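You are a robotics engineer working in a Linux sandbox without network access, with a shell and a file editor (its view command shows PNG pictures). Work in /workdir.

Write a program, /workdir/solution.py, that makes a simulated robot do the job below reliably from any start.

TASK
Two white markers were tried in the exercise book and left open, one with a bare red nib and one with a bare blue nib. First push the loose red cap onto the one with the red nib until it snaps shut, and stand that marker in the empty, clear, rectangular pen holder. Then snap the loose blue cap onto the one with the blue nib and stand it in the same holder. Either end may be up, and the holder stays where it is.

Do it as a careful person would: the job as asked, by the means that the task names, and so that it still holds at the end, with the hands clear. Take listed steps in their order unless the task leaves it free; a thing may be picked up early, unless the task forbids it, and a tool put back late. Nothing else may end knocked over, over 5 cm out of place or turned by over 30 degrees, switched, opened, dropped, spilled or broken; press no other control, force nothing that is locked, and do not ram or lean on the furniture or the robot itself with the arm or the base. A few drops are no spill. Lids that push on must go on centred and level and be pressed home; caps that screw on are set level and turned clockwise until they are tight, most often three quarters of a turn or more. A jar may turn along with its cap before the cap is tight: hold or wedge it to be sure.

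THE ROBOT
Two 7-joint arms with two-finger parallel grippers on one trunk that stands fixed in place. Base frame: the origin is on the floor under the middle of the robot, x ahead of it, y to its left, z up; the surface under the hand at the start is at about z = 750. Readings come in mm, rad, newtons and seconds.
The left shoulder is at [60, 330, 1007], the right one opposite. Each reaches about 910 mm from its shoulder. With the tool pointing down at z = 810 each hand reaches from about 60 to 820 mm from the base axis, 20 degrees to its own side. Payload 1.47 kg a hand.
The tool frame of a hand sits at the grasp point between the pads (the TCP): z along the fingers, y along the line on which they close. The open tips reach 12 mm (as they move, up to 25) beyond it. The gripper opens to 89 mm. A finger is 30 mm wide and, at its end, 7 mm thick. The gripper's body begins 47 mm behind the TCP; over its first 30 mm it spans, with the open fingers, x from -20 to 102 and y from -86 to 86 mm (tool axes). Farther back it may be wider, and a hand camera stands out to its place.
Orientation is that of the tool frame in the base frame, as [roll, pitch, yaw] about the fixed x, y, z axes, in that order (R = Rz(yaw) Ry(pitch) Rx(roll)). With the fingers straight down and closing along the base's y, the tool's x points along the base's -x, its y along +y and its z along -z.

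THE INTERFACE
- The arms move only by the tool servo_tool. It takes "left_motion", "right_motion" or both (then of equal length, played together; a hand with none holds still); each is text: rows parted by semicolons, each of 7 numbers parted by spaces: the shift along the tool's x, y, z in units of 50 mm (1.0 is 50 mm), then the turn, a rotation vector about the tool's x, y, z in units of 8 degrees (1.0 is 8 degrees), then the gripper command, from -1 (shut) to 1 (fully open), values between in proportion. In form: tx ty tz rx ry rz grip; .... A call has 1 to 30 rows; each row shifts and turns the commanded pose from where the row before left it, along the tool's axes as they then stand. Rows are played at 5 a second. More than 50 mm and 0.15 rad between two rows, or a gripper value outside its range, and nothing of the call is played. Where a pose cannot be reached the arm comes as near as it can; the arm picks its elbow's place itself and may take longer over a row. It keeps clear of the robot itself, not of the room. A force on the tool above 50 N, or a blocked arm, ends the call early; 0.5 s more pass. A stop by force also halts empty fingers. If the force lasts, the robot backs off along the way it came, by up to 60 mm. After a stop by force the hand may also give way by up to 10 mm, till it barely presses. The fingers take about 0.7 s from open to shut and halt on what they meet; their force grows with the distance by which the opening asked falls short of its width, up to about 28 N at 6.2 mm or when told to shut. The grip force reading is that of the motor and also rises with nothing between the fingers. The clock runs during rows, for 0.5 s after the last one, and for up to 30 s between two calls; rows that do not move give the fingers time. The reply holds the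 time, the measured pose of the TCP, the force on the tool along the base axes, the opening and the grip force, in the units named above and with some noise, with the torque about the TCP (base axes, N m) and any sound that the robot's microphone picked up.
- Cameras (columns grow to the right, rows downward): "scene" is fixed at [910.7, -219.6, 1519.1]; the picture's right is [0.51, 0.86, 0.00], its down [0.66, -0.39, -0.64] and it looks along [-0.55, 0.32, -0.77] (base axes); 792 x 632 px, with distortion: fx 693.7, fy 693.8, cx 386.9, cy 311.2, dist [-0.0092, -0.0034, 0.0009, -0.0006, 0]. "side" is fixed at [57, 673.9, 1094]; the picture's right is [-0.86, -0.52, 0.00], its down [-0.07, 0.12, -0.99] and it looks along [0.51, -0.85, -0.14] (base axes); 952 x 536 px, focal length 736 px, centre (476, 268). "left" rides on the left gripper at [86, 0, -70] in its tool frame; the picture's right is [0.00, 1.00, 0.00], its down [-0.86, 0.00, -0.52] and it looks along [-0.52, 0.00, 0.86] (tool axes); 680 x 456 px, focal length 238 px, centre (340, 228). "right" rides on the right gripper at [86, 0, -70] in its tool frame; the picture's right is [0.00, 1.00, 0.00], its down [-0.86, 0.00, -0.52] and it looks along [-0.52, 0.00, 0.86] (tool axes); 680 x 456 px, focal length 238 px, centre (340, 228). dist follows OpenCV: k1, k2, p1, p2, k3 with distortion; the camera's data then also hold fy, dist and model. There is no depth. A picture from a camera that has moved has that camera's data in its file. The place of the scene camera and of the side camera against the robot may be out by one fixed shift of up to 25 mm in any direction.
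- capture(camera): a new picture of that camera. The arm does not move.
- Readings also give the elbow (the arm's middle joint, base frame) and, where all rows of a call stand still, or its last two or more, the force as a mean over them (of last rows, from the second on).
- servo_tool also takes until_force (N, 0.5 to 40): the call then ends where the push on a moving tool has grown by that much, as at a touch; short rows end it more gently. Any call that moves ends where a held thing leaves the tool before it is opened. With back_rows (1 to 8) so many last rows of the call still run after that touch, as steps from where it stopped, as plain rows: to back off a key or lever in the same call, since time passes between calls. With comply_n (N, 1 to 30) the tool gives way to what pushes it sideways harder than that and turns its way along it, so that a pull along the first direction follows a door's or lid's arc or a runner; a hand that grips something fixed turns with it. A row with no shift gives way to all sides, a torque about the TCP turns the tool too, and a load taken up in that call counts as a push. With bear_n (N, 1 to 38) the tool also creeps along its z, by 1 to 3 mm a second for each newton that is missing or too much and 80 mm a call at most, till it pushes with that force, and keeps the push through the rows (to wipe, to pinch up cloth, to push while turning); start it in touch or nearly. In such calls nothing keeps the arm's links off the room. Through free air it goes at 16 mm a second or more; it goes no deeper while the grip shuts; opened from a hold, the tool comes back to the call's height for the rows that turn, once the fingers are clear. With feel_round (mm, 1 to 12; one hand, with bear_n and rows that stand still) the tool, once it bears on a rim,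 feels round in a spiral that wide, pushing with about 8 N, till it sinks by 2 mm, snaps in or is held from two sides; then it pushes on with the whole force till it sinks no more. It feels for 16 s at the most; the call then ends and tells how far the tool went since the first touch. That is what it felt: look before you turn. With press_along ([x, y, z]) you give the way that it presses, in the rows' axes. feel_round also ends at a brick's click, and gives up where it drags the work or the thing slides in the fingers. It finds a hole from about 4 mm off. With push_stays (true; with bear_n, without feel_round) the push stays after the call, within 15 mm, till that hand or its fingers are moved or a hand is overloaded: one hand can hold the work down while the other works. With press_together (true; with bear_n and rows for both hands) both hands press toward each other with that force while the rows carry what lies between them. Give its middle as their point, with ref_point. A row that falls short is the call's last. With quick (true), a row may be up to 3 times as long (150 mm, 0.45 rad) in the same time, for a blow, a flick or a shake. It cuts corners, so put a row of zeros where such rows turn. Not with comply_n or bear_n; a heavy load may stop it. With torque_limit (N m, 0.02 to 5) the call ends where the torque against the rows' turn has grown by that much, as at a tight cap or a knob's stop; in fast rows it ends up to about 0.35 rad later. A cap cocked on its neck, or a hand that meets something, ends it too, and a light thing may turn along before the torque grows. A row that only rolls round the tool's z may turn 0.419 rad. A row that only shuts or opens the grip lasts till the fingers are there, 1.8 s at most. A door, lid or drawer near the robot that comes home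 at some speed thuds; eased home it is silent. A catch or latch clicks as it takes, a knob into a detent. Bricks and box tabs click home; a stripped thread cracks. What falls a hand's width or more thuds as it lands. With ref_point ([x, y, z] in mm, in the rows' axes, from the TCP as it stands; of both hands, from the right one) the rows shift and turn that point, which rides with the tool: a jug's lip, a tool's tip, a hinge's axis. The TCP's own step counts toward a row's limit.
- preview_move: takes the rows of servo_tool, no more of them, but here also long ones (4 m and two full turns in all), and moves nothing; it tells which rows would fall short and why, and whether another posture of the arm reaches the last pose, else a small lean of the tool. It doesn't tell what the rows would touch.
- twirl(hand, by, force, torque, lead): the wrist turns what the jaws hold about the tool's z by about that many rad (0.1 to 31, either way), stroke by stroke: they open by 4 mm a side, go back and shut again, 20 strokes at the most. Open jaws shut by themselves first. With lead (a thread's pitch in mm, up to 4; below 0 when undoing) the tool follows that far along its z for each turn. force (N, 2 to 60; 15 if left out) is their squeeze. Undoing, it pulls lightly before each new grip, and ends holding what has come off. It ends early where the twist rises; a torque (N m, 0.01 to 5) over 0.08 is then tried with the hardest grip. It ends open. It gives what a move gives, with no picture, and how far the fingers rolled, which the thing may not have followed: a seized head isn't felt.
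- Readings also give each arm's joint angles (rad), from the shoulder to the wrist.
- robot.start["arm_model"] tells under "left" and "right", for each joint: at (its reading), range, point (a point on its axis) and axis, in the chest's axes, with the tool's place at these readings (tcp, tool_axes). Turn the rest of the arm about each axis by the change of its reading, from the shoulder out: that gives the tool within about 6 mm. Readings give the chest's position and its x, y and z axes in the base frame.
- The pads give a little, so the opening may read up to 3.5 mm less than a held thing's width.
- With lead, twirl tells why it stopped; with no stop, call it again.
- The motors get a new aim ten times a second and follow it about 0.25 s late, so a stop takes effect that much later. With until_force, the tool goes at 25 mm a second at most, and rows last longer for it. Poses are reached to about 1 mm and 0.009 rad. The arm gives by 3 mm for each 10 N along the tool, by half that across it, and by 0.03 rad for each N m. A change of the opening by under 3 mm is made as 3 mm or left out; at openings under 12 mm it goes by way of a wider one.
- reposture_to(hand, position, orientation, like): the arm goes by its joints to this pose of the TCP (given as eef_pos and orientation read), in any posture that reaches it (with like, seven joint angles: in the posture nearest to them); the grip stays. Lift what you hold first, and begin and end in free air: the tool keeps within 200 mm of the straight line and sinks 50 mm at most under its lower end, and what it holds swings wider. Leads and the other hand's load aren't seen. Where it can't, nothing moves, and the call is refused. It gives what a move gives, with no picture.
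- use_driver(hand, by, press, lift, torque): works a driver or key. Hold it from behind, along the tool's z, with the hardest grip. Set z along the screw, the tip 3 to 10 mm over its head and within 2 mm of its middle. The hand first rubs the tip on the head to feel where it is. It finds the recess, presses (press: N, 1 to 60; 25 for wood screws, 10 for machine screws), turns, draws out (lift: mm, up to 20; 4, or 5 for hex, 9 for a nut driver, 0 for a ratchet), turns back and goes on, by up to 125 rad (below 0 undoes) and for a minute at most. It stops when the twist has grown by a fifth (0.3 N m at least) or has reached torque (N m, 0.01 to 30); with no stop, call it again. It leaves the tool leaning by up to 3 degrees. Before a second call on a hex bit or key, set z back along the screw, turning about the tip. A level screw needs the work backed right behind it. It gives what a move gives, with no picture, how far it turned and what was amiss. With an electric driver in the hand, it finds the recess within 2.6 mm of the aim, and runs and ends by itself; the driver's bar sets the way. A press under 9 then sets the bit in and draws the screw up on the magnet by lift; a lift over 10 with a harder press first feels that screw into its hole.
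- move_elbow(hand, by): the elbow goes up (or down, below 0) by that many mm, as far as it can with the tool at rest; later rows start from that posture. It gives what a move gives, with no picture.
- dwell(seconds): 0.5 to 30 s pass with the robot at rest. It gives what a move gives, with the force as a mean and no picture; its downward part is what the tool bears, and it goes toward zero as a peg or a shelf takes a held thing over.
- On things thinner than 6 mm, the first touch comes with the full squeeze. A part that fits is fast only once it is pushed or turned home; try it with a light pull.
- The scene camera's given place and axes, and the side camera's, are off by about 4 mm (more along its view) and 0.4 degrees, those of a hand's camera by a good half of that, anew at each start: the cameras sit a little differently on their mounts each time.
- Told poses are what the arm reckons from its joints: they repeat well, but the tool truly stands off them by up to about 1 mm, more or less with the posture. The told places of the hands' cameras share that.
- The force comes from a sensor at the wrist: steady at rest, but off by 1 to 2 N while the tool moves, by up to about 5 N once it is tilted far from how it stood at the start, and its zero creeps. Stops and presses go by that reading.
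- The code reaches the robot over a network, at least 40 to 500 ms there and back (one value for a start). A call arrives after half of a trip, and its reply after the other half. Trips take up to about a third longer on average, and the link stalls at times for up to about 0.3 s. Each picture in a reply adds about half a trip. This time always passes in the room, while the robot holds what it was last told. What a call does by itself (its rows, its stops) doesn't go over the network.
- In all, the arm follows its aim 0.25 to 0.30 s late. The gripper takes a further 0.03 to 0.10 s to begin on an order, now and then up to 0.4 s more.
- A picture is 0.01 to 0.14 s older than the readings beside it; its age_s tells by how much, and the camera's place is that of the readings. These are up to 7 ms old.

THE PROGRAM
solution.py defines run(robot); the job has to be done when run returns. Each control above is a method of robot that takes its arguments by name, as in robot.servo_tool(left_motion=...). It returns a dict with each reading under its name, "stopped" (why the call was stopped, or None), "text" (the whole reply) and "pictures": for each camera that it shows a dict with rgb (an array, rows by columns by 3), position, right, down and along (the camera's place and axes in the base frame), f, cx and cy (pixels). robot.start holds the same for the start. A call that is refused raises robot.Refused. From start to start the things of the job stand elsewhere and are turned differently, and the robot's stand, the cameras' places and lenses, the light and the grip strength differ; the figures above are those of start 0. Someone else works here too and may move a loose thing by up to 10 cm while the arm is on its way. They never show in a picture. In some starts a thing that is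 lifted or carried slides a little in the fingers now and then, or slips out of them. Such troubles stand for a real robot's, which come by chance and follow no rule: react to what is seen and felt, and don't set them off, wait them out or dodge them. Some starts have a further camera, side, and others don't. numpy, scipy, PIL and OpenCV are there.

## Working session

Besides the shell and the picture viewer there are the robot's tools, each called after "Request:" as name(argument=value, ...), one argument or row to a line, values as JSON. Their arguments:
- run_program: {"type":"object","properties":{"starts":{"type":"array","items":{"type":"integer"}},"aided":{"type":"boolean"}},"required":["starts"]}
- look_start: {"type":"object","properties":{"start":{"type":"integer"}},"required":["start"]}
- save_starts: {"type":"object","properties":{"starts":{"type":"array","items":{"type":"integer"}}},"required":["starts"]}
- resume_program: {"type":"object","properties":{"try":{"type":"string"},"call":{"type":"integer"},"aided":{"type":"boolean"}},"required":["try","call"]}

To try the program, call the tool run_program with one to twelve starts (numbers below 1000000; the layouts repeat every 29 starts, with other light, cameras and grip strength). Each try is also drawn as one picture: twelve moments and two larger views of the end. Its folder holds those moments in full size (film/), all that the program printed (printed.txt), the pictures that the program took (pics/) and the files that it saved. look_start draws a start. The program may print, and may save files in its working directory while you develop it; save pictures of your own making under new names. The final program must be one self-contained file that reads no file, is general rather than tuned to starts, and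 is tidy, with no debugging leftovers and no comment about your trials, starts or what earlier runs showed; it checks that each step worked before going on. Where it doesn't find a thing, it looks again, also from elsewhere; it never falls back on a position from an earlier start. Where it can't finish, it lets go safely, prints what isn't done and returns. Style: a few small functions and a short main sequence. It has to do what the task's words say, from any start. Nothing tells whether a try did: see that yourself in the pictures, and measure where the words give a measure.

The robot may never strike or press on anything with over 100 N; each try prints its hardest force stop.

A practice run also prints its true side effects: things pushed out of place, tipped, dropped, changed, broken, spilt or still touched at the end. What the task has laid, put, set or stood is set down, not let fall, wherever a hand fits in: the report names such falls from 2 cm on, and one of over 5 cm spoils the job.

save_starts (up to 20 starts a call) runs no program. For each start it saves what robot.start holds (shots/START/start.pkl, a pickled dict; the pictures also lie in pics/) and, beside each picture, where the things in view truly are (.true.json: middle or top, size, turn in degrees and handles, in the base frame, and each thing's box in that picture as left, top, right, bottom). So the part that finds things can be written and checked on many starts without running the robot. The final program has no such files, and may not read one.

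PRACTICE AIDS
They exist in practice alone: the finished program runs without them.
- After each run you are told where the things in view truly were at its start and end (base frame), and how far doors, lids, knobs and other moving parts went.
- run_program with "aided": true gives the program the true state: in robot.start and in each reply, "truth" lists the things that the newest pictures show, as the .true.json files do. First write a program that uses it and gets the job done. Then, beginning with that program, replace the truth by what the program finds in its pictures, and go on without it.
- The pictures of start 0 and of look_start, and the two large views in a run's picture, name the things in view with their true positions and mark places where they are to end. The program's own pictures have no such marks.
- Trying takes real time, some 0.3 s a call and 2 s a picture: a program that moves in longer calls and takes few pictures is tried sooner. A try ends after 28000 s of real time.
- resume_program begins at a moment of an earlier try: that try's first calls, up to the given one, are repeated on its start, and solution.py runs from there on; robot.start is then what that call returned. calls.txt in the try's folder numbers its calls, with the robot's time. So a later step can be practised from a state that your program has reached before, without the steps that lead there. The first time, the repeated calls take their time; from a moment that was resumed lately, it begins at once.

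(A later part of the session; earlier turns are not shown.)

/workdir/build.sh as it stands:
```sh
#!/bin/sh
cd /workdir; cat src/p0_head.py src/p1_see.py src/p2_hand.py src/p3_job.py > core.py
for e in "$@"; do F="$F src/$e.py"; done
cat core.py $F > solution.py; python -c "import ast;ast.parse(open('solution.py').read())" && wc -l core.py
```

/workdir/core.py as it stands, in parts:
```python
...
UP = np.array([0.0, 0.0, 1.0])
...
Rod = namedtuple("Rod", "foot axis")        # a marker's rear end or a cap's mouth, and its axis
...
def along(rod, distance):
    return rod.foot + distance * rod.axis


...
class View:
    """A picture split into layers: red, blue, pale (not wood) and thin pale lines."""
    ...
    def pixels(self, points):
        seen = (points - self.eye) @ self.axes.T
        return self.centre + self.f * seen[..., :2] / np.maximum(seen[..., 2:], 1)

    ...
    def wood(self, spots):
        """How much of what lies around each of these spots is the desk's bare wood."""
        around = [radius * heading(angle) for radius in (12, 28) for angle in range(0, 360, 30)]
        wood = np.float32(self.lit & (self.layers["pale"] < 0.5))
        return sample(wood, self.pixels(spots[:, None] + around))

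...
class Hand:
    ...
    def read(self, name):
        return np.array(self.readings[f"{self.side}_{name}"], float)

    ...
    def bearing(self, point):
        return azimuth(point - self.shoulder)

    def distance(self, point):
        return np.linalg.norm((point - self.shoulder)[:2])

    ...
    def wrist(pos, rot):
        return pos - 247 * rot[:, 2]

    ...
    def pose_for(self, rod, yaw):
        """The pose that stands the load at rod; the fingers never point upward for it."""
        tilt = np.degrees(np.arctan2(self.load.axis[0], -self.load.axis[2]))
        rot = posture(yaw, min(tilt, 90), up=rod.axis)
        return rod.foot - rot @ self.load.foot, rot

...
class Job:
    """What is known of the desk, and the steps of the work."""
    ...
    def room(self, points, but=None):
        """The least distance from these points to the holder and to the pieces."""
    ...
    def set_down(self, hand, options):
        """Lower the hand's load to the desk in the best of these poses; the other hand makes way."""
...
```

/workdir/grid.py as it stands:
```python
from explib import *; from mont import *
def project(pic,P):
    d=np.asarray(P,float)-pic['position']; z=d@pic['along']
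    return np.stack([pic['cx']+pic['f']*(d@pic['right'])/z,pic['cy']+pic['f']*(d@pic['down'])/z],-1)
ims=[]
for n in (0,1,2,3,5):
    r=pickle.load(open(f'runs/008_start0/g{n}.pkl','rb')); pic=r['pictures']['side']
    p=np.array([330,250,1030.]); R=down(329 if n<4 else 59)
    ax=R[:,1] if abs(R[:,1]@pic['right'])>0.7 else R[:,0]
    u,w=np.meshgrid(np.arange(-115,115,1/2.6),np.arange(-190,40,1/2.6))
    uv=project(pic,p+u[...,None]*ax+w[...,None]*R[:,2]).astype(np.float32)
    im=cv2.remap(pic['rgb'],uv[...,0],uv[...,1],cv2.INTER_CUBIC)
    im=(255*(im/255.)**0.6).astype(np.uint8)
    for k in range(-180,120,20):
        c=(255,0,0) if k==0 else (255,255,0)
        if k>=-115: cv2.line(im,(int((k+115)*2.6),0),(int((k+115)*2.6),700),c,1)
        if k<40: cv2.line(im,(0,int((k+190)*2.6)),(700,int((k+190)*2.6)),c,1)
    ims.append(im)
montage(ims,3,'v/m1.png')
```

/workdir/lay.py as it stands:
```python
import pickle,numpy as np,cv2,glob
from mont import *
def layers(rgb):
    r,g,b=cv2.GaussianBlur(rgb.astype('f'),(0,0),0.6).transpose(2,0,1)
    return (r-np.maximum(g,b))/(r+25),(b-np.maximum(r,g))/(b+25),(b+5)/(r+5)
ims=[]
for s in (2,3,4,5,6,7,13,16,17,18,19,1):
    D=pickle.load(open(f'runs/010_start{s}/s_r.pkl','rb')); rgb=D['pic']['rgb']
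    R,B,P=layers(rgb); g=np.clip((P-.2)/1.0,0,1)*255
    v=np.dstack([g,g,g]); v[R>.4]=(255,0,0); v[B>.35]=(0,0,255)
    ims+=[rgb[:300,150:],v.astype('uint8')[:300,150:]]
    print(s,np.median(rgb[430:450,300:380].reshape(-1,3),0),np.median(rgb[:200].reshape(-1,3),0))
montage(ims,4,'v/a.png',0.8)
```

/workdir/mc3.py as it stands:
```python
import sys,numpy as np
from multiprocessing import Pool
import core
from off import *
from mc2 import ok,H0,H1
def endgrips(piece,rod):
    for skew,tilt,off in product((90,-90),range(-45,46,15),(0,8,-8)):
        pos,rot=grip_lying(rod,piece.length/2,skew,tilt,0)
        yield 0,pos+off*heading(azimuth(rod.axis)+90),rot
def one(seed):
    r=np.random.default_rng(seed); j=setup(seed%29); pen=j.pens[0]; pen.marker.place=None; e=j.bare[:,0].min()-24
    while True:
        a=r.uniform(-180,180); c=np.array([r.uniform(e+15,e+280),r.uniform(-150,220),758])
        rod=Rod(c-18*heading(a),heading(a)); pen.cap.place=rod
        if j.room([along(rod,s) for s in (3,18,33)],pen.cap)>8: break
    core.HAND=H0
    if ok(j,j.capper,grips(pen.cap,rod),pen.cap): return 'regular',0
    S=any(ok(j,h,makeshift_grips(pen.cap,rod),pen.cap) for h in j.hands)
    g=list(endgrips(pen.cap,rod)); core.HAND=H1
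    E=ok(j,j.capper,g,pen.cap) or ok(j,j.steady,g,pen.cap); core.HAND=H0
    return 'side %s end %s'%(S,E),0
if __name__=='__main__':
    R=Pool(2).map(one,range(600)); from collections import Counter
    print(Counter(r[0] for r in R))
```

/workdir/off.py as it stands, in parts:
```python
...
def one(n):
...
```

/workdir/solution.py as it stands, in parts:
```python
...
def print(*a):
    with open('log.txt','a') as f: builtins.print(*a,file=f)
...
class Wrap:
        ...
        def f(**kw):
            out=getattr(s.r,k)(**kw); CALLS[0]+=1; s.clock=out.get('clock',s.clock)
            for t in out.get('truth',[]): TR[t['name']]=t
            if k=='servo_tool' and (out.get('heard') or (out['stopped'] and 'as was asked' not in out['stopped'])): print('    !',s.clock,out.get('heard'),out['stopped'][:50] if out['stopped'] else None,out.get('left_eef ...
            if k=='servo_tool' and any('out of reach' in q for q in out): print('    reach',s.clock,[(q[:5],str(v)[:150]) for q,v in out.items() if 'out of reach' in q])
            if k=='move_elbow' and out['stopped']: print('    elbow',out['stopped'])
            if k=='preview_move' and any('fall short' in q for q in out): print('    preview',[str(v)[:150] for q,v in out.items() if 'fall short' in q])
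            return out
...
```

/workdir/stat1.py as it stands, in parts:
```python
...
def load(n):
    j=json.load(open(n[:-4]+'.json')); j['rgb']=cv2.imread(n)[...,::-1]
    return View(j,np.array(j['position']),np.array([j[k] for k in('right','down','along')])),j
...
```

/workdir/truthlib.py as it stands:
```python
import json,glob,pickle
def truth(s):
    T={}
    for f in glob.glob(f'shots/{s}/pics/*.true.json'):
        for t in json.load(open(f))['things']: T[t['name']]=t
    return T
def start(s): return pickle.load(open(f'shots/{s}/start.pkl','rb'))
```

Request:
run_program(
  starts=[128,133,134],
  aided=true,
)

```text
start 128: the program ran to its end; ended at 435 s after 252 calls; force stops 0; side effects: none; picture: runs/041_start128/film.png
truly, at the start (base frame, mm): red whiteboard marker middle [620.0, -191.0, 758.0], turned 117.0 degrees; pen holder middle [616.0, 78.0, 801.0], turned -173.0 degrees; blue big-tank marker middle [533.0, -120.0, 759.0], turned 86.0 degrees; blue big-tank marker cap middle [530.0, 119.0, 769.0], turned -90.0 degrees
truly, at the end (base frame, mm): red whiteboard marker middle [646.0, 70.0, 824.0], turned -82.0 degrees; pen holder middle [616.0, 78.0, 801.0], turned -171.0 degrees; blue big-tank marker middle [590.0, 83.0, 814.0], turned -86.0 degrees; blue big-tank marker cap middle [584.0, 90.0, 865.0], turned -126.0 degrees; scale tare key middle [773.0, 285.0, 766.0], slid to -0.0 (shut 0.0, open 2.0); scale power key middle [788.0, 396.0, 766.0], slid to -0.0 (shut 0.0, open 2.0); red whiteboard marker cap middle [654.0, 61.0, 886.0], turned -170.0 degrees; desk scale middle [856.0, 329.0, 759.0], turned -98.0 degrees; charging pad middle [750.0, -535.0, 754.0], turned -90.0 degrees; right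 desk drawer middle [629.0, -220.0, 652.0], slid to 0.0 (shut 0.0, open 320.0); left desk drawer middle [629.0, 500.0, 652.0], slid to 0.0 (shut 0.0, open 320.0); exercise book's right page middle [857.0, -90.0, 754.0], its own corners [[744.0, -35.0, 752.0], [761.0, -171.0, 754.0], [970.0, -145.0, 753.0], [952.0, -8.0, 752.0]], 100% lying open; exercise book middle [857.0, -91.0, 752.0], turned -83.0 degrees; charging pad lead middle [850.0, -579.0, 752.0]; controller back button middle [978.0, -287.0, 786.0], slid to -0.0 (shut 0.0, open 2.0); game controller middle [962.0, -287.0, 768.0], turned -90.0 degrees
truly, parts that move: right desk drawer slides from 0 (shut) to 320 (open) mm: 0 at the start, 0 to 0 on the way, 0 at the end; scale power key slides from 0 (shut) to 2 (open) mm: -0 at the start, -0 to -0 on the way, -0 at the end; left desk drawer slides from 0 (shut) to 320 (open) mm: 0 at the start, 0 to 0 on the way, 0 at the end; exercise book cover turns from 180 (shut) to 0 (open) degrees: 0 at the start, 0 to 0 on the way, 0 at the end; scale tare key slides from 0 (shut) to 2 (open) mm: -0 at the start, -0 to -0 on the way, -0 at the end; controller back button slides from 0 (shut) to 2 (open) mm: -0 at the start, -0 to -0 on the way, -0 at the end; thumb stick turns from 0 (shut) to 20 (open) degrees: 0 at the start, 0 to 0 on the way, 0 at the end

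start 133: the program ran to its end; ended at 500 s after 260 calls; force stops 0; side effects: none; picture: runs/041_start133/film.png
truly, at the start (base frame, mm): red whiteboard marker middle [520.0, -191.0, 758.0], turned 117.0 degrees; pen holder middle [352.0, -3.0, 801.0], turned -80.0 degrees; blue big-tank marker middle [433.0, -120.0, 759.0], turned 86.0 degrees; blue big-tank marker cap middle [430.0, 119.0, 769.0], turned -90.0 degrees; red whiteboard marker cap middle [550.0, 150.0, 768.0], turned -90.0 degrees
truly, at the end (base frame, mm): red whiteboard marker middle [368.0, -26.0, 824.0], turned -108.0 degrees; pen holder middle [351.0, -1.0, 801.0], turned -79.0 degrees; blue big-tank marker middle [337.0, 24.0, 814.0], turned -108.0 degrees; desk scale middle [756.0, 329.0, 759.0], turned -98.0 degrees; charging pad middle [650.0, -535.0, 754.0], turned -90.0 degrees; red whiteboard marker cap middle [380.0, -32.0, 886.0], turned -137.0 degrees; blue big-tank marker cap middle [329.0, 27.0, 865.0], turned -138.0 degrees; exercise book's right page middle [757.0, -90.0, 754.0], its own corners [[644.0, -35.0, 752.0], [661.0, -171.0, 754.0], [870.0, -145.0, 753.0], [852.0, -8.0, 752.0]], 100% lying open; charging pad lead middle [750.0, -579.0, 752.0]; exercise book middle [757.0, -91.0, 752.0], turned -83.0 degrees; game controller middle [862.0, -287.0, 768.0], turned -90.0 degrees; exercise book's left page middle [739.0, 49.0, 754.0], its own corners [[627.0, 104.0, 753.0], [644.0, -33.0, 752.0], [852.0, -6.0, 752.0], [835.0, 130.0, 756.0]], 100% lying open; exercise book cover middle [740.0, 47.0, 752.0], turned to 0.0 degrees (shut 180.0, open 0.0)
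truly, parts that move: scale tare key slides from 0 (shut) to 2 (open) mm: -0 at the start, -0 to -0 on the way, -0 at the end; scale power key slides from 0 (shut) to 2 (open) mm: -0 at the start, -0 to -0 on the way, -0 at the end; exercise book cover turns from 180 (shut) to 0 (open) degrees: 0 at the start, 0 to 0 on the way, 0 at the end

start 134: the program ran to its end; ended at 971 s after 564 calls; force stops 0; side effects: none; picture: runs/041_start134/film.png
truly, at the start (base frame, mm): red whiteboard marker middle [620.0, -191.0, 758.0], turned 117.0 degrees; pen holder middle [672.0, 238.0, 801.0], turned -102.0 degrees; blue big-tank marker middle [533.0, -120.0, 759.0], turned 86.0 degrees; blue big-tank marker cap middle [530.0, 119.0, 769.0], turned -90.0 degrees
truly, at the end (base frame, mm): red whiteboard marker middle [689.0, 263.0, 824.0], turned -67.0 degrees; pen holder middle [672.0, 238.0, 801.0], turned -102.0 degrees; blue big-tank marker middle [658.0, 214.0, 814.0], turned -69.0 degrees; red whiteboard marker cap middle [702.0, 268.0, 886.0], turned -13.0 degrees; blue big-tank marker cap middle [649.0, 211.0, 865.0], turned -28.0 degrees; scale tare key middle [773.0, 285.0, 766.0], slid to -0.0 (shut 0.0, open 2.0); scale power key middle [788.0, 396.0, 766.0], slid to -0.0 (shut 0.0, open 2.0); charging pad middle [750.0, -535.0, 754.0], turned -90.0 degrees; desk scale middle [856.0, 329.0, 759.0], turned -98.0 degrees; exercise book's right page middle [857.0, -90.0, 754.0], its own corners [[744.0, -35.0, 752.0], [761.0, -171.0, 754.0], [970.0, -145.0, 753.0], [952.0, -8.0, 752.0]], 100% lying open; charging pad lead middle [850.0, -579.0, 752.0]; exercise book middle [857.0, -91.0, 752.0], turned -83.0 degrees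; game controller middle [962.0, -287.0, 768.0], turned -90.0 degrees; exercise book's left page middle [839.0, 49.0, 754.0], its own corners [[727.0, 104.0, 753.0], [744.0, -33.0, 752.0], [952.0, -6.0, 752.0], [935.0, 130.0, 756.0]], 100% lying open; exercise book cover middle [840.0, 47.0, 752.0], turned to 0.0 degrees (shut 180.0, open 0.0); small whiteboard middle [800.0, 660.0, 753.0], turned -87.0 degrees
truly, parts that move: right desk drawer slides from 0 (shut) to 320 (open) mm: 0 at the start, 0 to 0 on the way, 0 at the end; scale tare key slides from 0 (shut) to 2 (open) mm: -0 at the start, -0 to -0 on the way, -0 at the end; left desk drawer slides from 0 (shut) to 320 (open) mm: 0 at the start, 0 to 0 on the way, 0 at the end; exercise book cover turns from 180 (shut) to 0 (open) degrees: 0 at the start, 0 to 0 on the way, 0 at the end; scale power key slides from 0 (shut) to 2 (open) mm: -0 at the start, -0 to -0 on the way, -0 at the end; thumb stick turns from 0 (shut) to 20 (open) degrees: 0 at the start, 0 to 0 on the way, 0 at the end; controller trigger slides from 0 (shut) to 4 (open) mm: -0 at the start, -0 to -0 on the way, -0 at the end; controller back button slides from 0 (shut) to 2 (open) mm: -0 at the start, -0 to -0 on the way, -0 at the end
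```

```bash
cd /workdir && for s in 128 133; do echo == $s; grep -E "grab left red cap |SLIP|slipped" -A3 runs/041_start$s/log.txt | cut -c1-200 | head -12; done; echo == 134; grep -vE '^      v' runs/041_start134/log.txt | grep -E "grab left|SLIP|slipped|^      [A-Za-z]|^        c|found red cap|refit red cap|chose left|^the " | cut -c1-210 | head -120
```

```text
== 128
  grab left red cap 14.3 err [0.8 2.  0. ] tilt 0/0 yaw 0/-90.0 t 91.1 call 54
        c55 servo_tool 94.8 [654.6 155.5 957.3] 14.3 27.3
  chose right [ 479.6 -118.6  839.1] [-91.3   0.  -90.2] room 34
  feel right True left [ 0.  -0.2 16.6] foot [ 479.7 -100.1  750.7] F [ 1.4  0.  -2.7] el 1198 J1 0.42 J2 0.72 J7 -2.82
== 133
  grab left red cap 14.7 err [ 0.5 -0.6  0. ] tilt 0/0 yaw 0/-90.0 t 110.6 call 60
        c61 servo_tool 114.5 [550.9 150.3 953.8] 14.7 27.8
  chose right [502.2 -18.  839.3] [-83.1   0.  -90. ] room 39
  feel right True left [ 0.8  0.6 17.8] foot [501.1   0.6 751.8] F [0.3 0.3 0.4] el 1147 J1 2.60 J2 -0.95 J7 -2.65
== 134
  found red cap [650.8 150.4 750. ] err [0.8 0.4 0. ] tilt 0/0 yaw 0/-90.0
  chose left [648.3 147.8 792. ] [-135.    0. -165.] room 20
  grab left red cap 14.4 err [1.  0.3 0. ] tilt 0/0 yaw 0/-90.0 t 86.3 call 54
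  SLIP red cap servo_tool call 55 from [648.3 148.1 791.4] 14.4 28.3 86.3 to [647.7 147.9 956.2] 0.0 23.0 89.5
      stopped in row 15 (left hand): the held thing left the tool; the commanded pose is now the measured one | thud
the red cap slipped out of the left hand
  found red cap [610.6 146.8 758. ] err [1.7 0.1 1. ] tilt 90/94 yaw 176/-87.0
  chose left [579.7 149.  780.7] [ -4.   0. 150.] room 14
  grab left red cap 14.0 err [-1.4 -0.9  1. ] tilt 90/94 yaw 175/-86.0 t 151.3 call 89
  SLIP red cap servo_tool call 90 from [577.3 148.7 780.5] 14.0 27.9 151.3 to [577.5 149.  862.7] 0.0 22.8 153.2
      stopped in row 8 (left hand): the held thing left the tool; the commanded pose is now the measured one | thud
the red cap slipped out of the left hand
  found red cap [598.5 219.2 758. ] err [1.  0.2 1. ] tilt 90/94 yaw -138/162.0
  chose left [575.3 198.5 780.7] [ 41.8   0.  150. ] room 11
  grab left red cap 14.4 err [-1.4 -0.6  1. ] tilt 90/94 yaw -139/155.0 t 196.6 call 118
        c119 servo_tool 200.2 [573.8 197.3 944.3] 14.4 28.1
        c120 preview_move 200.2 [573.8 197.3 944.3] 14.4 28.1
  chose left [532.5 261.4 782.2] [ 109.4    0.  -119.7] room 68
        c121 servo_tool 201.8 [573.9 197.2 952.8] 14.4 27.1
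        c122 servo_tool 206.7 [532.9 261.6 952.8] 14.4 28.2
        c123 move_elbow 207.6 [532.6 261.6 952.5] 14.4 28.0
        c124 servo_tool 208.6 [532.3 261.  945.3] 14.4 27.7
        c125 servo_tool 214.8 [532.3 262.2 807. ] 14.4 28.3
        c126 servo_tool 219.1 [532.4 261.1 782.2] 14.4 28.3
  found red cap [539.8 241.2 750. ] err [0.8 0.2 0. ] tilt 0/0 yaw 0/119.0
  chose left [539.8 241.2 789. ] [-150.    0.  180.] room 16
  grab left red cap 14.8 err [1.5 0.2 0. ] tilt 0/0 yaw 0/119.0 t 270.4 call 155
  SLIP red cap servo_tool call 156 from [540.5 241.4 789.1] 14.8 27.8 270.4 to [540.6 240.6 933.6] 0.0 22.6 273.5
      stopped in row 13 (left hand): the held thing left the tool; the commanded pose is now the measured one | thud
the red cap slipped out of the left hand
  found red cap [468.4 340.1 758. ] err [0.5 0.2 1. ] tilt 90/94 yaw -56/-131.0
  chose left [485.8 314.5 780.7] [124.2   0.  150. ] room 61
  grab left red cap 14.0 err [ 1.2 -0.8  1. ] tilt 90/94 yaw -56/-131.0 t 337.0 call 193
        c194 servo_tool 340.5 [485.5 312.5 943.5] 14.0 28.2
        c195 preview_move 340.5 [485.5 312.5 943.5] 14.0 28.2
  chose left [537.  263.2 783.1] [  97.4    0.  -120.2] room 53
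  SLIP red cap servo_tool call 196 from [485.5 312.5 943.5] 14.0 28.2 340.5 to [485.5 312.8 953.3] 0.0 22.4 342.2
      stopped in row 2 (left hand): the held thing left the tool; the commanded pose is now the measured one | thud
the red cap slipped out of the left hand
  found red cap [465.1 341.4 758. ] err [ 0.5 -0.3  1. ] tilt 90/94 yaw -55/-129.0
  chose left [484.2 317.1 780.7] [135.2   0.  150. ] room 48
  grab left red cap 14.0 err [ 1.2 -0.6  1. ] tilt 90/94 yaw -54/-116.0 t 380.6 call 223
  SLIP red cap servo_tool call 224 from [484.9 317.  781.4] 14.0 27.7 380.6 to [485.7 316.9 936.1] 0.0 22.9 383.8
      stopped in row 14 (left hand): the held thing left the tool; the commanded pose is now the measured one | thud
the red cap slipped out of the left hand
  found red cap [475.3 336.7 758. ] err [0.3 0.3 1. ] tilt 90/94 yaw -39/48.0
  chose left [498.2 315.7 783.2] [141.  -7. 150.] room 30
  grab left red cap 13.0 err [ 0.7 -2.8  0. ] tilt 90/94 yaw -40/50.0 t 423.5 call 252
        c253 servo_tool 427.1 [499.3 316.3 946.8] 13.0 27.4
        c254 preview_move 427.1 [499.3 316.3 946.8] 13.0 27.4
  chose left [529.6 303.3 782.8] [ 114.     0.  -120.3] room 89
        c255 servo_tool 428.7 [499.7 316.  954.7] 13.0 28.0
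        c256 servo_tool 432.6 [529.7 303.5 954.6] 13.0 27.6
        c257 move_elbow 433.5 [529.6 303.4 954.5] 13.0 27.5
        c258 servo_tool 434.4 [529.7 303.5 946.2] 13.0 28.0
        c259 servo_tool 440.6 [528.6 304.2 806.7] 13.0 28.2
        c260 servo_tool 444.7 [529.1 303.3 783.6] 13.0 27.9
  found red cap [541.  281.2 750. ] err [1.  0.2 0. ] tilt 0/0 yaw 0/48.0
  chose left [541.  281.2 789. ] [-150.    0.  180.] room 39
  grab left red cap 15.1 err [1.3 0.2 0. ] tilt 0/0 yaw 0/48.0 t 496.9 call 289
        c290 servo_tool 500.5 [540.3 280.8 954.4] 15.1 28.2
        c297 servo_tool 525.7 [564.1  23.6 953.8] 15.1 27.7
        c298 move_elbow 526.6 [564.1  23.9 953.9] 15.1 28.0
        c299 servo_tool 527.4 [565.1  23.4 953.8] 15.1 27.8
        c300 capture 527.4 [565.1  23.4 953.8] 15.1 27.8
  refit red cap v35 score 0.78 [ 0.4 -0.2  0.9] err [1.7 0.1 0.2] tilt 2/1 yaw 152/4.0
        c302 servo_tool 529.9 [580.6  19.6 938.5] 15.1 28.1
        c303 servo_tool 536.0 [579.3  18.5 907.2] 15.1 27.7
  grab left red capped marker 14.0 err [-0.1  0.   0.7] tilt 0/0 yaw -23/-73.0 t 561.4 call 327
  chose left [ 671.5  258.3 1075.2] [ 173.3    0.  -156.3] room 63
  refit red capped marker v38 score 0.77 [0.  2.6 0. ] err [ 0.  -0.  -0.8] tilt 0/0 yaw 151/-66.0
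  chose left [530.3 120.  789. ] [-180.    0.  180.] room 67
  grab left blue cap 19.4 err [1.2 0.6 0.5] tilt 0/0 yaw 0/-90.0 t 683.2 call 400
  SLIP blue cap servo_tool call 401 from [530.8 119.2 789.3] 19.4 28.4 683.2 to [529.7 119.6 911.2] 0.0 22.6 685.7
      stopped in row 11 (left hand): the held thing left the tool; the commanded pose is now the measured one | snap
the blue cap slipped out of the left hand
  chose left [484.9 153.6 780.7] [-46.3   0.  150. ] room 106
  grab left blue cap 18.7 err [-0.4  1.6  0.4] tilt 90/91 yaw 133/-136.0 t 748.5 call 436
        c437 servo_tool 752.1 [482.7 154.4 944.2] 18.7 28.1
        c438 preview_move 752.1 [482.7 154.4 944.2] 18.7 28.1
  chose left [540.4  61.2 783.6] [  88.9    0.  -119.9] room 42
        c439 servo_tool 753.9 [482.6 154.4 952.4] 18.7 27.4
        c440 servo_tool 760.5 [525.9  83.8 953. ] 18.7 27.7
        c441 servo_tool 763.2 [541.   60.9 953.6] 18.7 27.7
        c442 move_elbow 764.1 [541.1  61.  953.7] 18.7 28.0
        c443 servo_tool 765.1 [539.6  60.7 946.7] 18.7 27.5
        c444 servo_tool 771.3 [539.7  62.3 808.4] 18.7 27.7
        c445 servo_tool 775.7 [539.7  61.8 783.3] 18.7 27.7
  chose left [539.9  41.7 789. ] [-180.    0.  180.] room 124
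  grab left blue cap 19.1 err [0.7 0.3 0.5] tilt 0/0 yaw 0/-18.0 t 823.6 call 474
        c475 servo_tool 827.2 [539.9  41.6 954.8] 19.1 27.5
        c477 servo_tool 830.8 [540.  161.6 954. ] 19.1 28.0
        c484 servo_tool 854.3 [567.   26.9 953.5] 19.1 28.4
        c485 move_elbow 855.2 [567.   27.  953.8] 19.1 28.2
        c486 servo_tool 856.8 [566.8  26.1 933.9] 19.1 28.1
        c487 capture 856.8 [566.8  26.1 933.9] 19.1 28.1
        c489 servo_tool 859.8 [581.2  14.9 919.1] 19.1 27.2
        c490 servo_tool 866.2 [581.2  16.8 883.7] 19.1 27.8
  grab left blue capped marker 18.7 err [ 0.2 -0.3  2.2] tilt 3/3 yaw -85/-86.0 t 900.5 call 524
  chose left [ 663.5  219.4 1051.7] [ 169.6    0.  -156.2] room 52
```

```bash
cd /workdir && cp final_v3.py solution.py && cat > edge.py <<'EOF'
import glob,re,pickle,numpy as np
from core import *
from truthlib import truth
seen=set()
for d in sorted(glob.glob('runs/04[1]_*')+glob.glob('runs/03[012]_*')+glob.glob('runs/02[79]_*'),reverse=True):
    s=int(d.split('start')[1])%29
    fs=sorted(glob.glob(d+'/v*_survey.pkl'))
    if s in seen or len(fs)<2: continue
    seen.add(s)
    V=[View(p['pic'],p['eye'],p['axes']) for p in (pickle.load(open(f,'rb')) for f in fs[:2])]
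    grid=np.mgrid[320:700:20,-300:301:20,750:751].reshape(3,-1).T
    bare=grid[np.maximum(*(v.wood(grid) for v in V))>0.95]
    xs=np.arange(250,500.); pts=np.column_stack([xs,0*xs-250,0*xs+750]); px=V[0].pixels(pts).round().astype(int)
    ok=(px[:,1]<456)&(px[:,0]<680); w=np.zeros(len(xs),bool); w[ok]=(V[0].lit&(V[0].layers['pale']<.5))[px[ok,1],px[ok,0]]
    T=truth(s); m=T['red whiteboard marker']['centre']
    feet=re.findall(r'feel right True left \[[^\]]*\] foot \[([^\]]*)\]',open(d+'/log.txt').read())
    print(s,'marker',m[:2],'holder',T['pen holder']['centre'][:2],'edge',xs[w].min() if w.any() else None,'park_x',bare[:,0].min()+140,'spots',[[round(float(x)) for x in f.split()[:2]] for f in feet][:3])
EOF
python3 edge.py
```

```text
18 marker [620.0, -191.0] holder [672.0, 238.0] edge 423.0 park_x 600 spots [[660, -225], [661, -54], [579, 19]]
17 marker [520.0, -191.0] holder [352.0, -3.0] edge 326.0 park_x 500 spots [[501, 1], [500, 0]]
12 marker [620.0, -191.0] holder [616.0, 78.0] edge None park_x 600 spots [[480, -100], [540, -41]]
25 marker [570.0, -191.0] holder [452.0, 4.0] edge 497.0 park_x 540 spots [[600, -53], [600, 60], [600, 60]]
24 marker [570.0, -191.0] holder [638.0, 1.0] edge 372.0 park_x 540 spots [[519, -40], [542, -70], [479, 20]]
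6 marker [520.0, -191.0] holder [525.0, -70.0] edge 325.0 park_x 500 spots [[538, -168], [379, -142], [381, -59]]
26 marker [620.0, -241.0] holder [463.0, 28.0] edge None park_x 600 spots [[660, -228], [601, 60], [601, 61]]
23 marker [620.0, -141.0] holder [672.0, 41.0] edge 424.0 park_x 600 spots [[621, -153], [480, -80], [540, 1]]
22 marker [570.0, -141.0] holder [407.0, 37.0] edge 497.0 park_x 540 spots [[560, -1], [561, 0]]
21 marker [520.0, -191.0] holder [558.0, -26.0] edge 324.0 park_x 500 spots [[481, -100], [420, -60]]
20 marker [570.0, -191.0] holder [510.0, 220.0] edge None park_x 540 spots [[560, 0], [541, -1]]
14 marker [620.0, -241.0] holder [472.0, -34.0] edge 474.0 park_x 600 spots [[599, 82], [600, 99]]
10 marker [570.0, -191.0] holder [496.0, 15.0] edge 430.0 park_x 540 spots [[600, 180], [600, 180]]
8 marker [570.0, -141.0] holder [499.0, 57.0] edge 375.0 park_x 540 spots [[599, 239], [439, -99]]
3 marker [620.0, -191.0] holder [657.0, 85.0] edge None park_x 600 spots [[560, 0], [540, 0]]
2 marker [570.0, -241.0] holder [503.0, -11.0] edge 375.0 park_x 540 spots [[621, 140], [621, 140]]
1 marker [520.0, -141.0] holder [568.0, 103.0] edge 324.0 park_x 500 spots [[501, -20], [481, -20]]
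0 marker [570.0, -141.0] holder [581.0, 85.0] edge 459.0 park_x 540 spots [[541, -39], [542, -39]]
9 marker [620.0, -191.0] holder [624.0, 35.0] edge 468.0 park_x 600 spots [[481, -99], [500, 0]]
19 marker [620.0, -191.0] holder [682.0, -80.0] edge 471.0 park_x 600 spots [[481, -100], [521, 0]]
7 marker [620.0, -191.0] holder [511.0, 5.0] edge None park_x 600 spots [[620, 180], [620, 159]]
5 marker [570.0, -241.0] holder [611.0, 17.0] edge 374.0 park_x 540 spots [[521, -59], [499, -79]]
4 marker [570.0, -241.0] holder [548.0, -2.0] edge 374.0 park_x 540 spots [[422, -161], [440, -100]]
16 marker [570.0, -191.0] holder [564.0, -83.0] edge 374.0 park_x 540 spots [[420, -139], [400, 1]]
15 marker [570.0, -141.0] holder [430.0, 86.0] edge 499.0 park_x 540 spots [[562, 2], [561, 0]]
13 marker [620.0, -191.0] holder [458.0, 61.0] edge 423.0 park_x 600 spots [[601, 60], [621, 101]]
11 marker [520.0, -141.0] holder [499.0, 278.0] edge 323.0 park_x 500 spots [[501, 0], [502, -1]]
```

View /workdir/runs/040_start133/film.png

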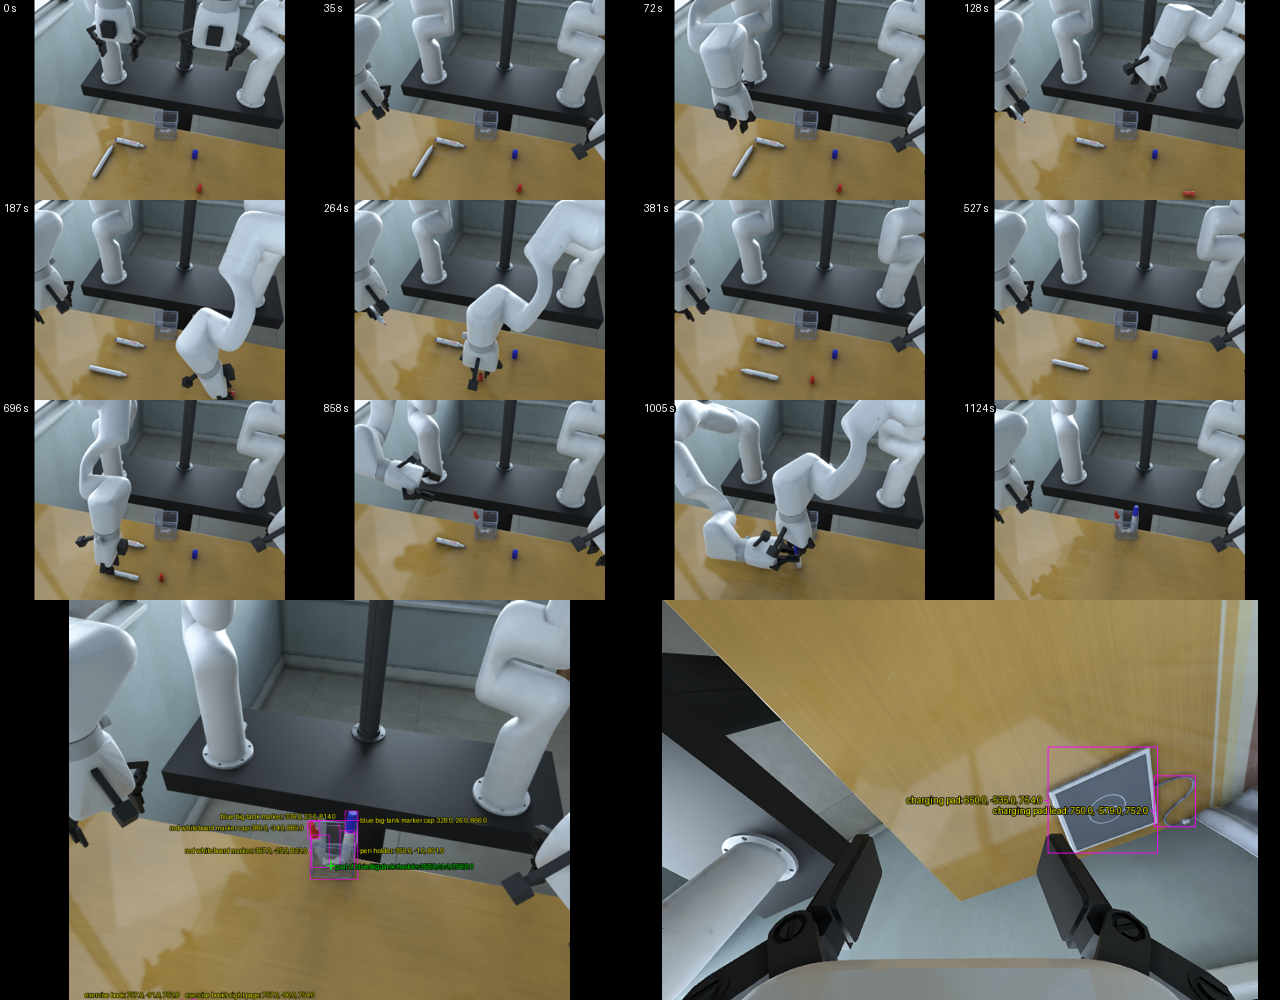

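```bash
cd /workdir && cat off.py | head -70; wc -l lay.py grid.py mc3.py
```

```text
import sys,numpy as np
from core import *
from truthlib import truth,start
np.set_printoptions(precision=0,suppress=True,linewidth=200)
class Fake:
    def __init__(s,n): s.start=start(n)
    def preview_move(s,**k): return {}
def setup(n):
    j=Job(Fake(n)); T=truth(n); T0=truth(0)
    h=T['pen holder']; j.holder.place=Box(at_height(h['centre'],DESK),h['yaw'])
    off=np.subtract(T['blue big-tank marker']['centre'],T0['blue big-tank marker']['centre'])
    for pen,nm,a in zip(j.pens,('red whiteboard marker','blue big-tank marker'),(172,87)):
        pen.marker.place=Rod(T0[nm]['centre']+off-pen.marker.length/2*heading(a),heading(a))
        pen.cap.place=Rod(at_height(T0[nm+' cap']['centre']+off,DESK),UP)
    grid=np.mgrid[320:700:20,-300:301:20,DESK:DESK+1].reshape(3,-1).T; e=380+off[0]
    j.bare=grid[(grid[:,0]>e+24)&((grid[:,0]<e+270)|(grid[:,1]<-200+off[1]))]
    for h in j.hands: h.park_x=j.bare[:,0].min()+140
    return j
class Stop(Exception): pass
def take(j,hand,piece):
    pos,rot=j.choose(hand,grips(piece),14,piece); r=j.room(hand.points(pos,rot),piece); rod=piece.place
    hand.load=Rod((rod.foot-pos)@rot*(1,0,1),unit(rod.axis@rot*(1,0,1))); hand.piece=piece; piece.place=None
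    return r
def one(n):
    j=setup(n); out=[]
    for pen in j.pens:
        j.chosen=[]
        try:
            a=take(j,j.steady,pen.marker); b=take(j,j.capper,pen.cap)
            def tr(*a): raise Stop
            j.steady.travel=tr; j.clear_away=lambda h:0
            try: j.stand_up(j.steady)
            except Stop: pass
            pos,rot=j.chosen[-1]; m=Rod(pos+rot@j.steady.load.foot,rot@j.steady.load.axis); yaw=azimuth(rot[:,1])+90
            cap=Rod(along(m,pen.seat),m.axis); cp=j.capper.pose_for(cap,yaw-120)
            ho=grip_standing(cap,yaw-120,np.clip((j.capper.distance(j.holder.place.foot)-500)/5,15,45))
            out.append('%3.0f %3.0f | %s incl %2.0f turn %3.0f room %3.0f capper %3.0f %3.0f edge %3.0f'%(a,b,m.foot[:2],np.degrees(np.arccos(min(1,m.axis[2]))),yaw-j.steady.bearing(m.foot),j.room(j.steady.points(pos,rot),None),j.room(j.capper.points(*cp),None),j.room(j.capper.points(*ho),None),m.foot[0]-j.steady.park_x+168))
        except Trouble as t: out.append(str(t))
        j.steady.piece=j.capper.piece=None
        foot,lean=j.slot(); j.filled.append(foot+135*lean-j.holder.place.foot)
    return '%2d %s %s'%(n,j.holder.place.foot[:2],'  || '.join(out))
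if __name__=='__main__':
    from multiprocessing import Pool
    print('\n'.join(Pool(2).map(one,range(29))))
  13 lay.py
  19 grid.py
  24 mc3.py
  56 total
```

```bash
cd /workdir && cat > off2.py <<'EOF'
import sys,numpy as np
from off import *
def make(w):
    def stand_up(self, hand):
        options = []
        for spot, turn in product(self.bare, range(36, 85, 12)):
            if not self.capper.distance(spot) < 610: continue
            pos, rot = hand.pose_for(Rod(spot + 2 * UP, UP), hand.bearing(spot) - hand.sign * turn)
            cost = (spot[0] - hand.park_x) ** 2 / 1000 + abs(spot[1]) / 20 + (turn - 64) ** 2 / 40
            cost += w*max(0, hand.park_x-60-spot[0])
            if hand.distance(hand.wrist(pos, rot)) > 345:
                top = pos + rot @ along(hand.load, hand.piece.length)
                options.append((cost - min(self.room([top]), 100) / 2, pos, rot))
        self.set_down(hand, options)
    return stand_up
def two(n):
    o=[]
    for w in (0,0.3,1):
        Job.stand_up=make(w); o.append(one(n))
    return o
if __name__=='__main__':
    from multiprocessing import Pool
    for o in Pool(2).map(two,range(29)):
        if len(set(o))>1:
            for w,l in zip((0,.3,1),o): print('%.1f'%w,l.replace('incl  0 ','').replace('  ',' '))
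EOF
time python3 off2.py
```

```text
multiprocessing.pool.RemoteTraceback: 
"""
Traceback (most recent call last):
  File "/workdir/core.py", line 414, in call
    reply = getattr(self.robot, tool)(**arguments)
            ~~~~~~~^^^^^^^^^^^^^^^^^^
AttributeError: 'Fake' object has no attribute 'servo_tool'

During handling of the above exception, another exception occurred:

Traceback (most recent call last):
  File "/workdir/off2.py", line 19, in two
    Job.stand_up=make(w); o.append(one(n))
                                   ~~~^^^
  File "/workdir/off.py", line 32, in one
    try: j.stand_up(j.steady)
         ~~~~~~~~~~^^^^^^^^^^
  File "/workdir/off2.py", line 14, in stand_up
    self.set_down(hand, options)
    ~~~~~~~~~~~~~^^^^^^^^^^^^^^^
  File "/workdir/core.py", line 730, in set_down
    other.move(other.pos + crowding * other.sign * heading(90))
    ~~~~~~~~~~^^^^^^^^^^^^^^^^^^^^^^^^^^^^^^^^^^^^^^^^^^^^^^^^^
  File "/workdir/core.py", line 443, in move
    self.play(self.rows(pos, self.rot if rot is None else rot, 12 if self.piece else 40) + [[0] * 6])
    ~~~~~~~~~^^^^^^^^^^^^^^^^^^^^^^^^^^^^^^^^^^^^^^^^^^^^^^^^^^^^^^^^^^^^^^^^^^^^^^^^^^^^^^^^^^^^^^^^
  File "/workdir/core.py", line 425, in play
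    reply = self.call("servo_tool", **self.motion(rows[first:first + 30]), **options)
  File "/workdir/core.py", line 415, in call
    except self.robot.Refused as refusal:
           ^^^^^^^^^^^^^^^^^^
AttributeError: 'Fake' object has no attribute 'Refused'
"""

The above exception was the direct cause of the following exception:

Traceback (most recent call last):
  File "/workdir/off2.py", line 23, in <module>
    for o in Pool(2).map(two,range(29)):
             ~~~~~~~~~~~^^^^^^^^^^^^^^^
AttributeError: 'Fake' object has no attribute 'Refused'

real	0m27.373s
user	0m44.747s
sys	0m0.099s
```

```bash
cd /workdir && sed -i 's/j.steady.travel=tr;/j.steady.travel=tr; j.capper.move=tr;/' off.py && time python3 off2.py
```

```text
0.0  4 [548. -2.] 52 22 | [640. 180.] turn 60 room 27 capper 127 126 edge 248 || 23 24 | [ 460. -120.] turn 60 room 83 capper 58 60 edge 68
0.3  4 [548. -2.] 52 22 | [640. 180.] turn 60 room 27 capper 127 126 edge 248 || 23 24 | [640. 180.] turn 60 room 26 capper 112 111 edge 248
1.0  4 [548. -2.] 52 22 | [640. 180.] turn 60 room 27 capper 127 126 edge 248 || 23 24 | [640. 180.] turn 60 room 26 capper 112 111 edge 248
0.0  6 [525. -70.] 15 96 | [ 380. -140.] turn 72 room 43 capper 106 110 edge 48 || 16 103 | [ 420. -160.] incl 8 turn 60 room 83 capper 62 67 edge 88
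0.3  6 [525. -70.] 15 96 | [580. 100.] turn 72 room 20 capper 108 104 edge 248 || 16 103 | [ 420. -160.] incl 8 turn 60 room 83 capper 62 67 edge 88
1.0  6 [525. -70.] 15 96 | [580. 100.] turn 72 room 20 capper 108 104 edge 248 || 16 103 | [ 440. -140.] incl 8 turn 72 room 52 capper 44 48 edge 108
0.0  9 [624. 35.] 52 14 | [ 480. -100.] turn 60 room 34 capper 114 117 edge 48 || 42 27 | [500.  0.] turn 60 room 42 capper 59 73 edge 68
0.3  9 [624. 35.] 52 14 | [ 480. -100.] turn 60 room 34 capper 114 117 edge 48 || 42 27 | [520. -60.] turn 60 room 70 capper 61 67 edge 88
1.0  9 [624. 35.] 52 14 | [540. -20.] turn 72 room 17 capper 47 54 edge 108 || 42 27 | [540. -40.] turn 60 room 41 capper 36 42 edge 108
0.0 12 [616. 78.] 52 15 | [ 480. -100.] turn 60 room 34 capper 114 114 edge 48 || 58 21 | [540. -40.] turn 60 room 79 capper 65 65 edge 108
0.3 12 [616. 78.] 52 15 | [540. -20.] turn 84 room 32 capper 58 63 edge 108 || 58 21 | [540. -40.] turn 60 room 79 capper 65 65 edge 108
1.0 12 [616. 78.] 52 15 | [540. -20.] turn 84 room 32 capper 58 63 edge 108 || 58 21 | [540. -40.] turn 60 room 79 capper 65 65 edge 108
0.0 16 [564. -83.] 14 96 | [ 420. -140.] incl 16 turn 60 room 41 capper 70 75 edge 28 ||  4 123 | [ 420. -100.] incl 16 turn 60 room 47 capper 75 75 edge 28
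0.3 16 [564. -83.] 14 96 | [500. 300.] incl 16 turn 60 room 22 capper 204 204 edge 108 ||  4 123 | [500. 300.] incl 16 turn 48 room 33 capper 341 354 edge 108
1.0 16 [564. -83.] 14 96 | [500. 300.] incl 16 turn 60 room 22 capper 204 204 edge 108 ||  4 123 | [500. 300.] incl 16 turn 48 room 33 capper 341 354 edge 108
0.0 19 [682. -80.] 22 96 | [ 480. -100.] turn 60 room 34 capper 114 121 edge 48 || 39 145 | [520.  0.] turn 60 room 39 capper 101 113 edge 88
0.3 19 [682. -80.] 22 96 | [600. 300.] turn 48 room 34 capper 185 183 edge 168 || 39 145 | [540. -20.] turn 48 room 38 capper 86 87 edge 108
1.0 19 [682. -80.] 22 96 | [600. 300.] turn 48 room 34 capper 185 183 edge 168 || 39 145 | [540. -20.] turn 48 room 38 capper 86 87 edge 108
0.0 23 [672. 41.] 52 41 | [480. -80.] turn 60 room 44 capper 113 119 edge 48 || 69 69 | [540. -20.] turn 60 room 84 capper 75 81 edge 108
0.3 23 [672. 41.] 52 41 | [560. 20.] turn 72 room 30 capper 53 63 edge 128 || 69 69 | [540. -20.] turn 60 room 84 capper 75 81 edge 108
1.0 23 [672. 41.] 52 41 | [560. 20.] turn 72 room 30 capper 53 63 edge 128 || 69 69 | [540. -20.] turn 60 room 84 capper 75 81 edge 108
real	1m10.475s
user	2m8.494s
sys	0m0.188s
```

```bash
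cd /workdir && ./build.sh && cmp solution.py final_v3.py && echo same && grep -nE "open\(|pickle|truth|import " solution.py
```

```text
937 core.py
same
8:from collections import namedtuple
9:from contextlib import contextmanager, suppress
10:from functools import cache
11:from itertools import dropwhile, product
13:import cv2
14:import numpy as np
15:from scipy.spatial.transform import Rotation
```

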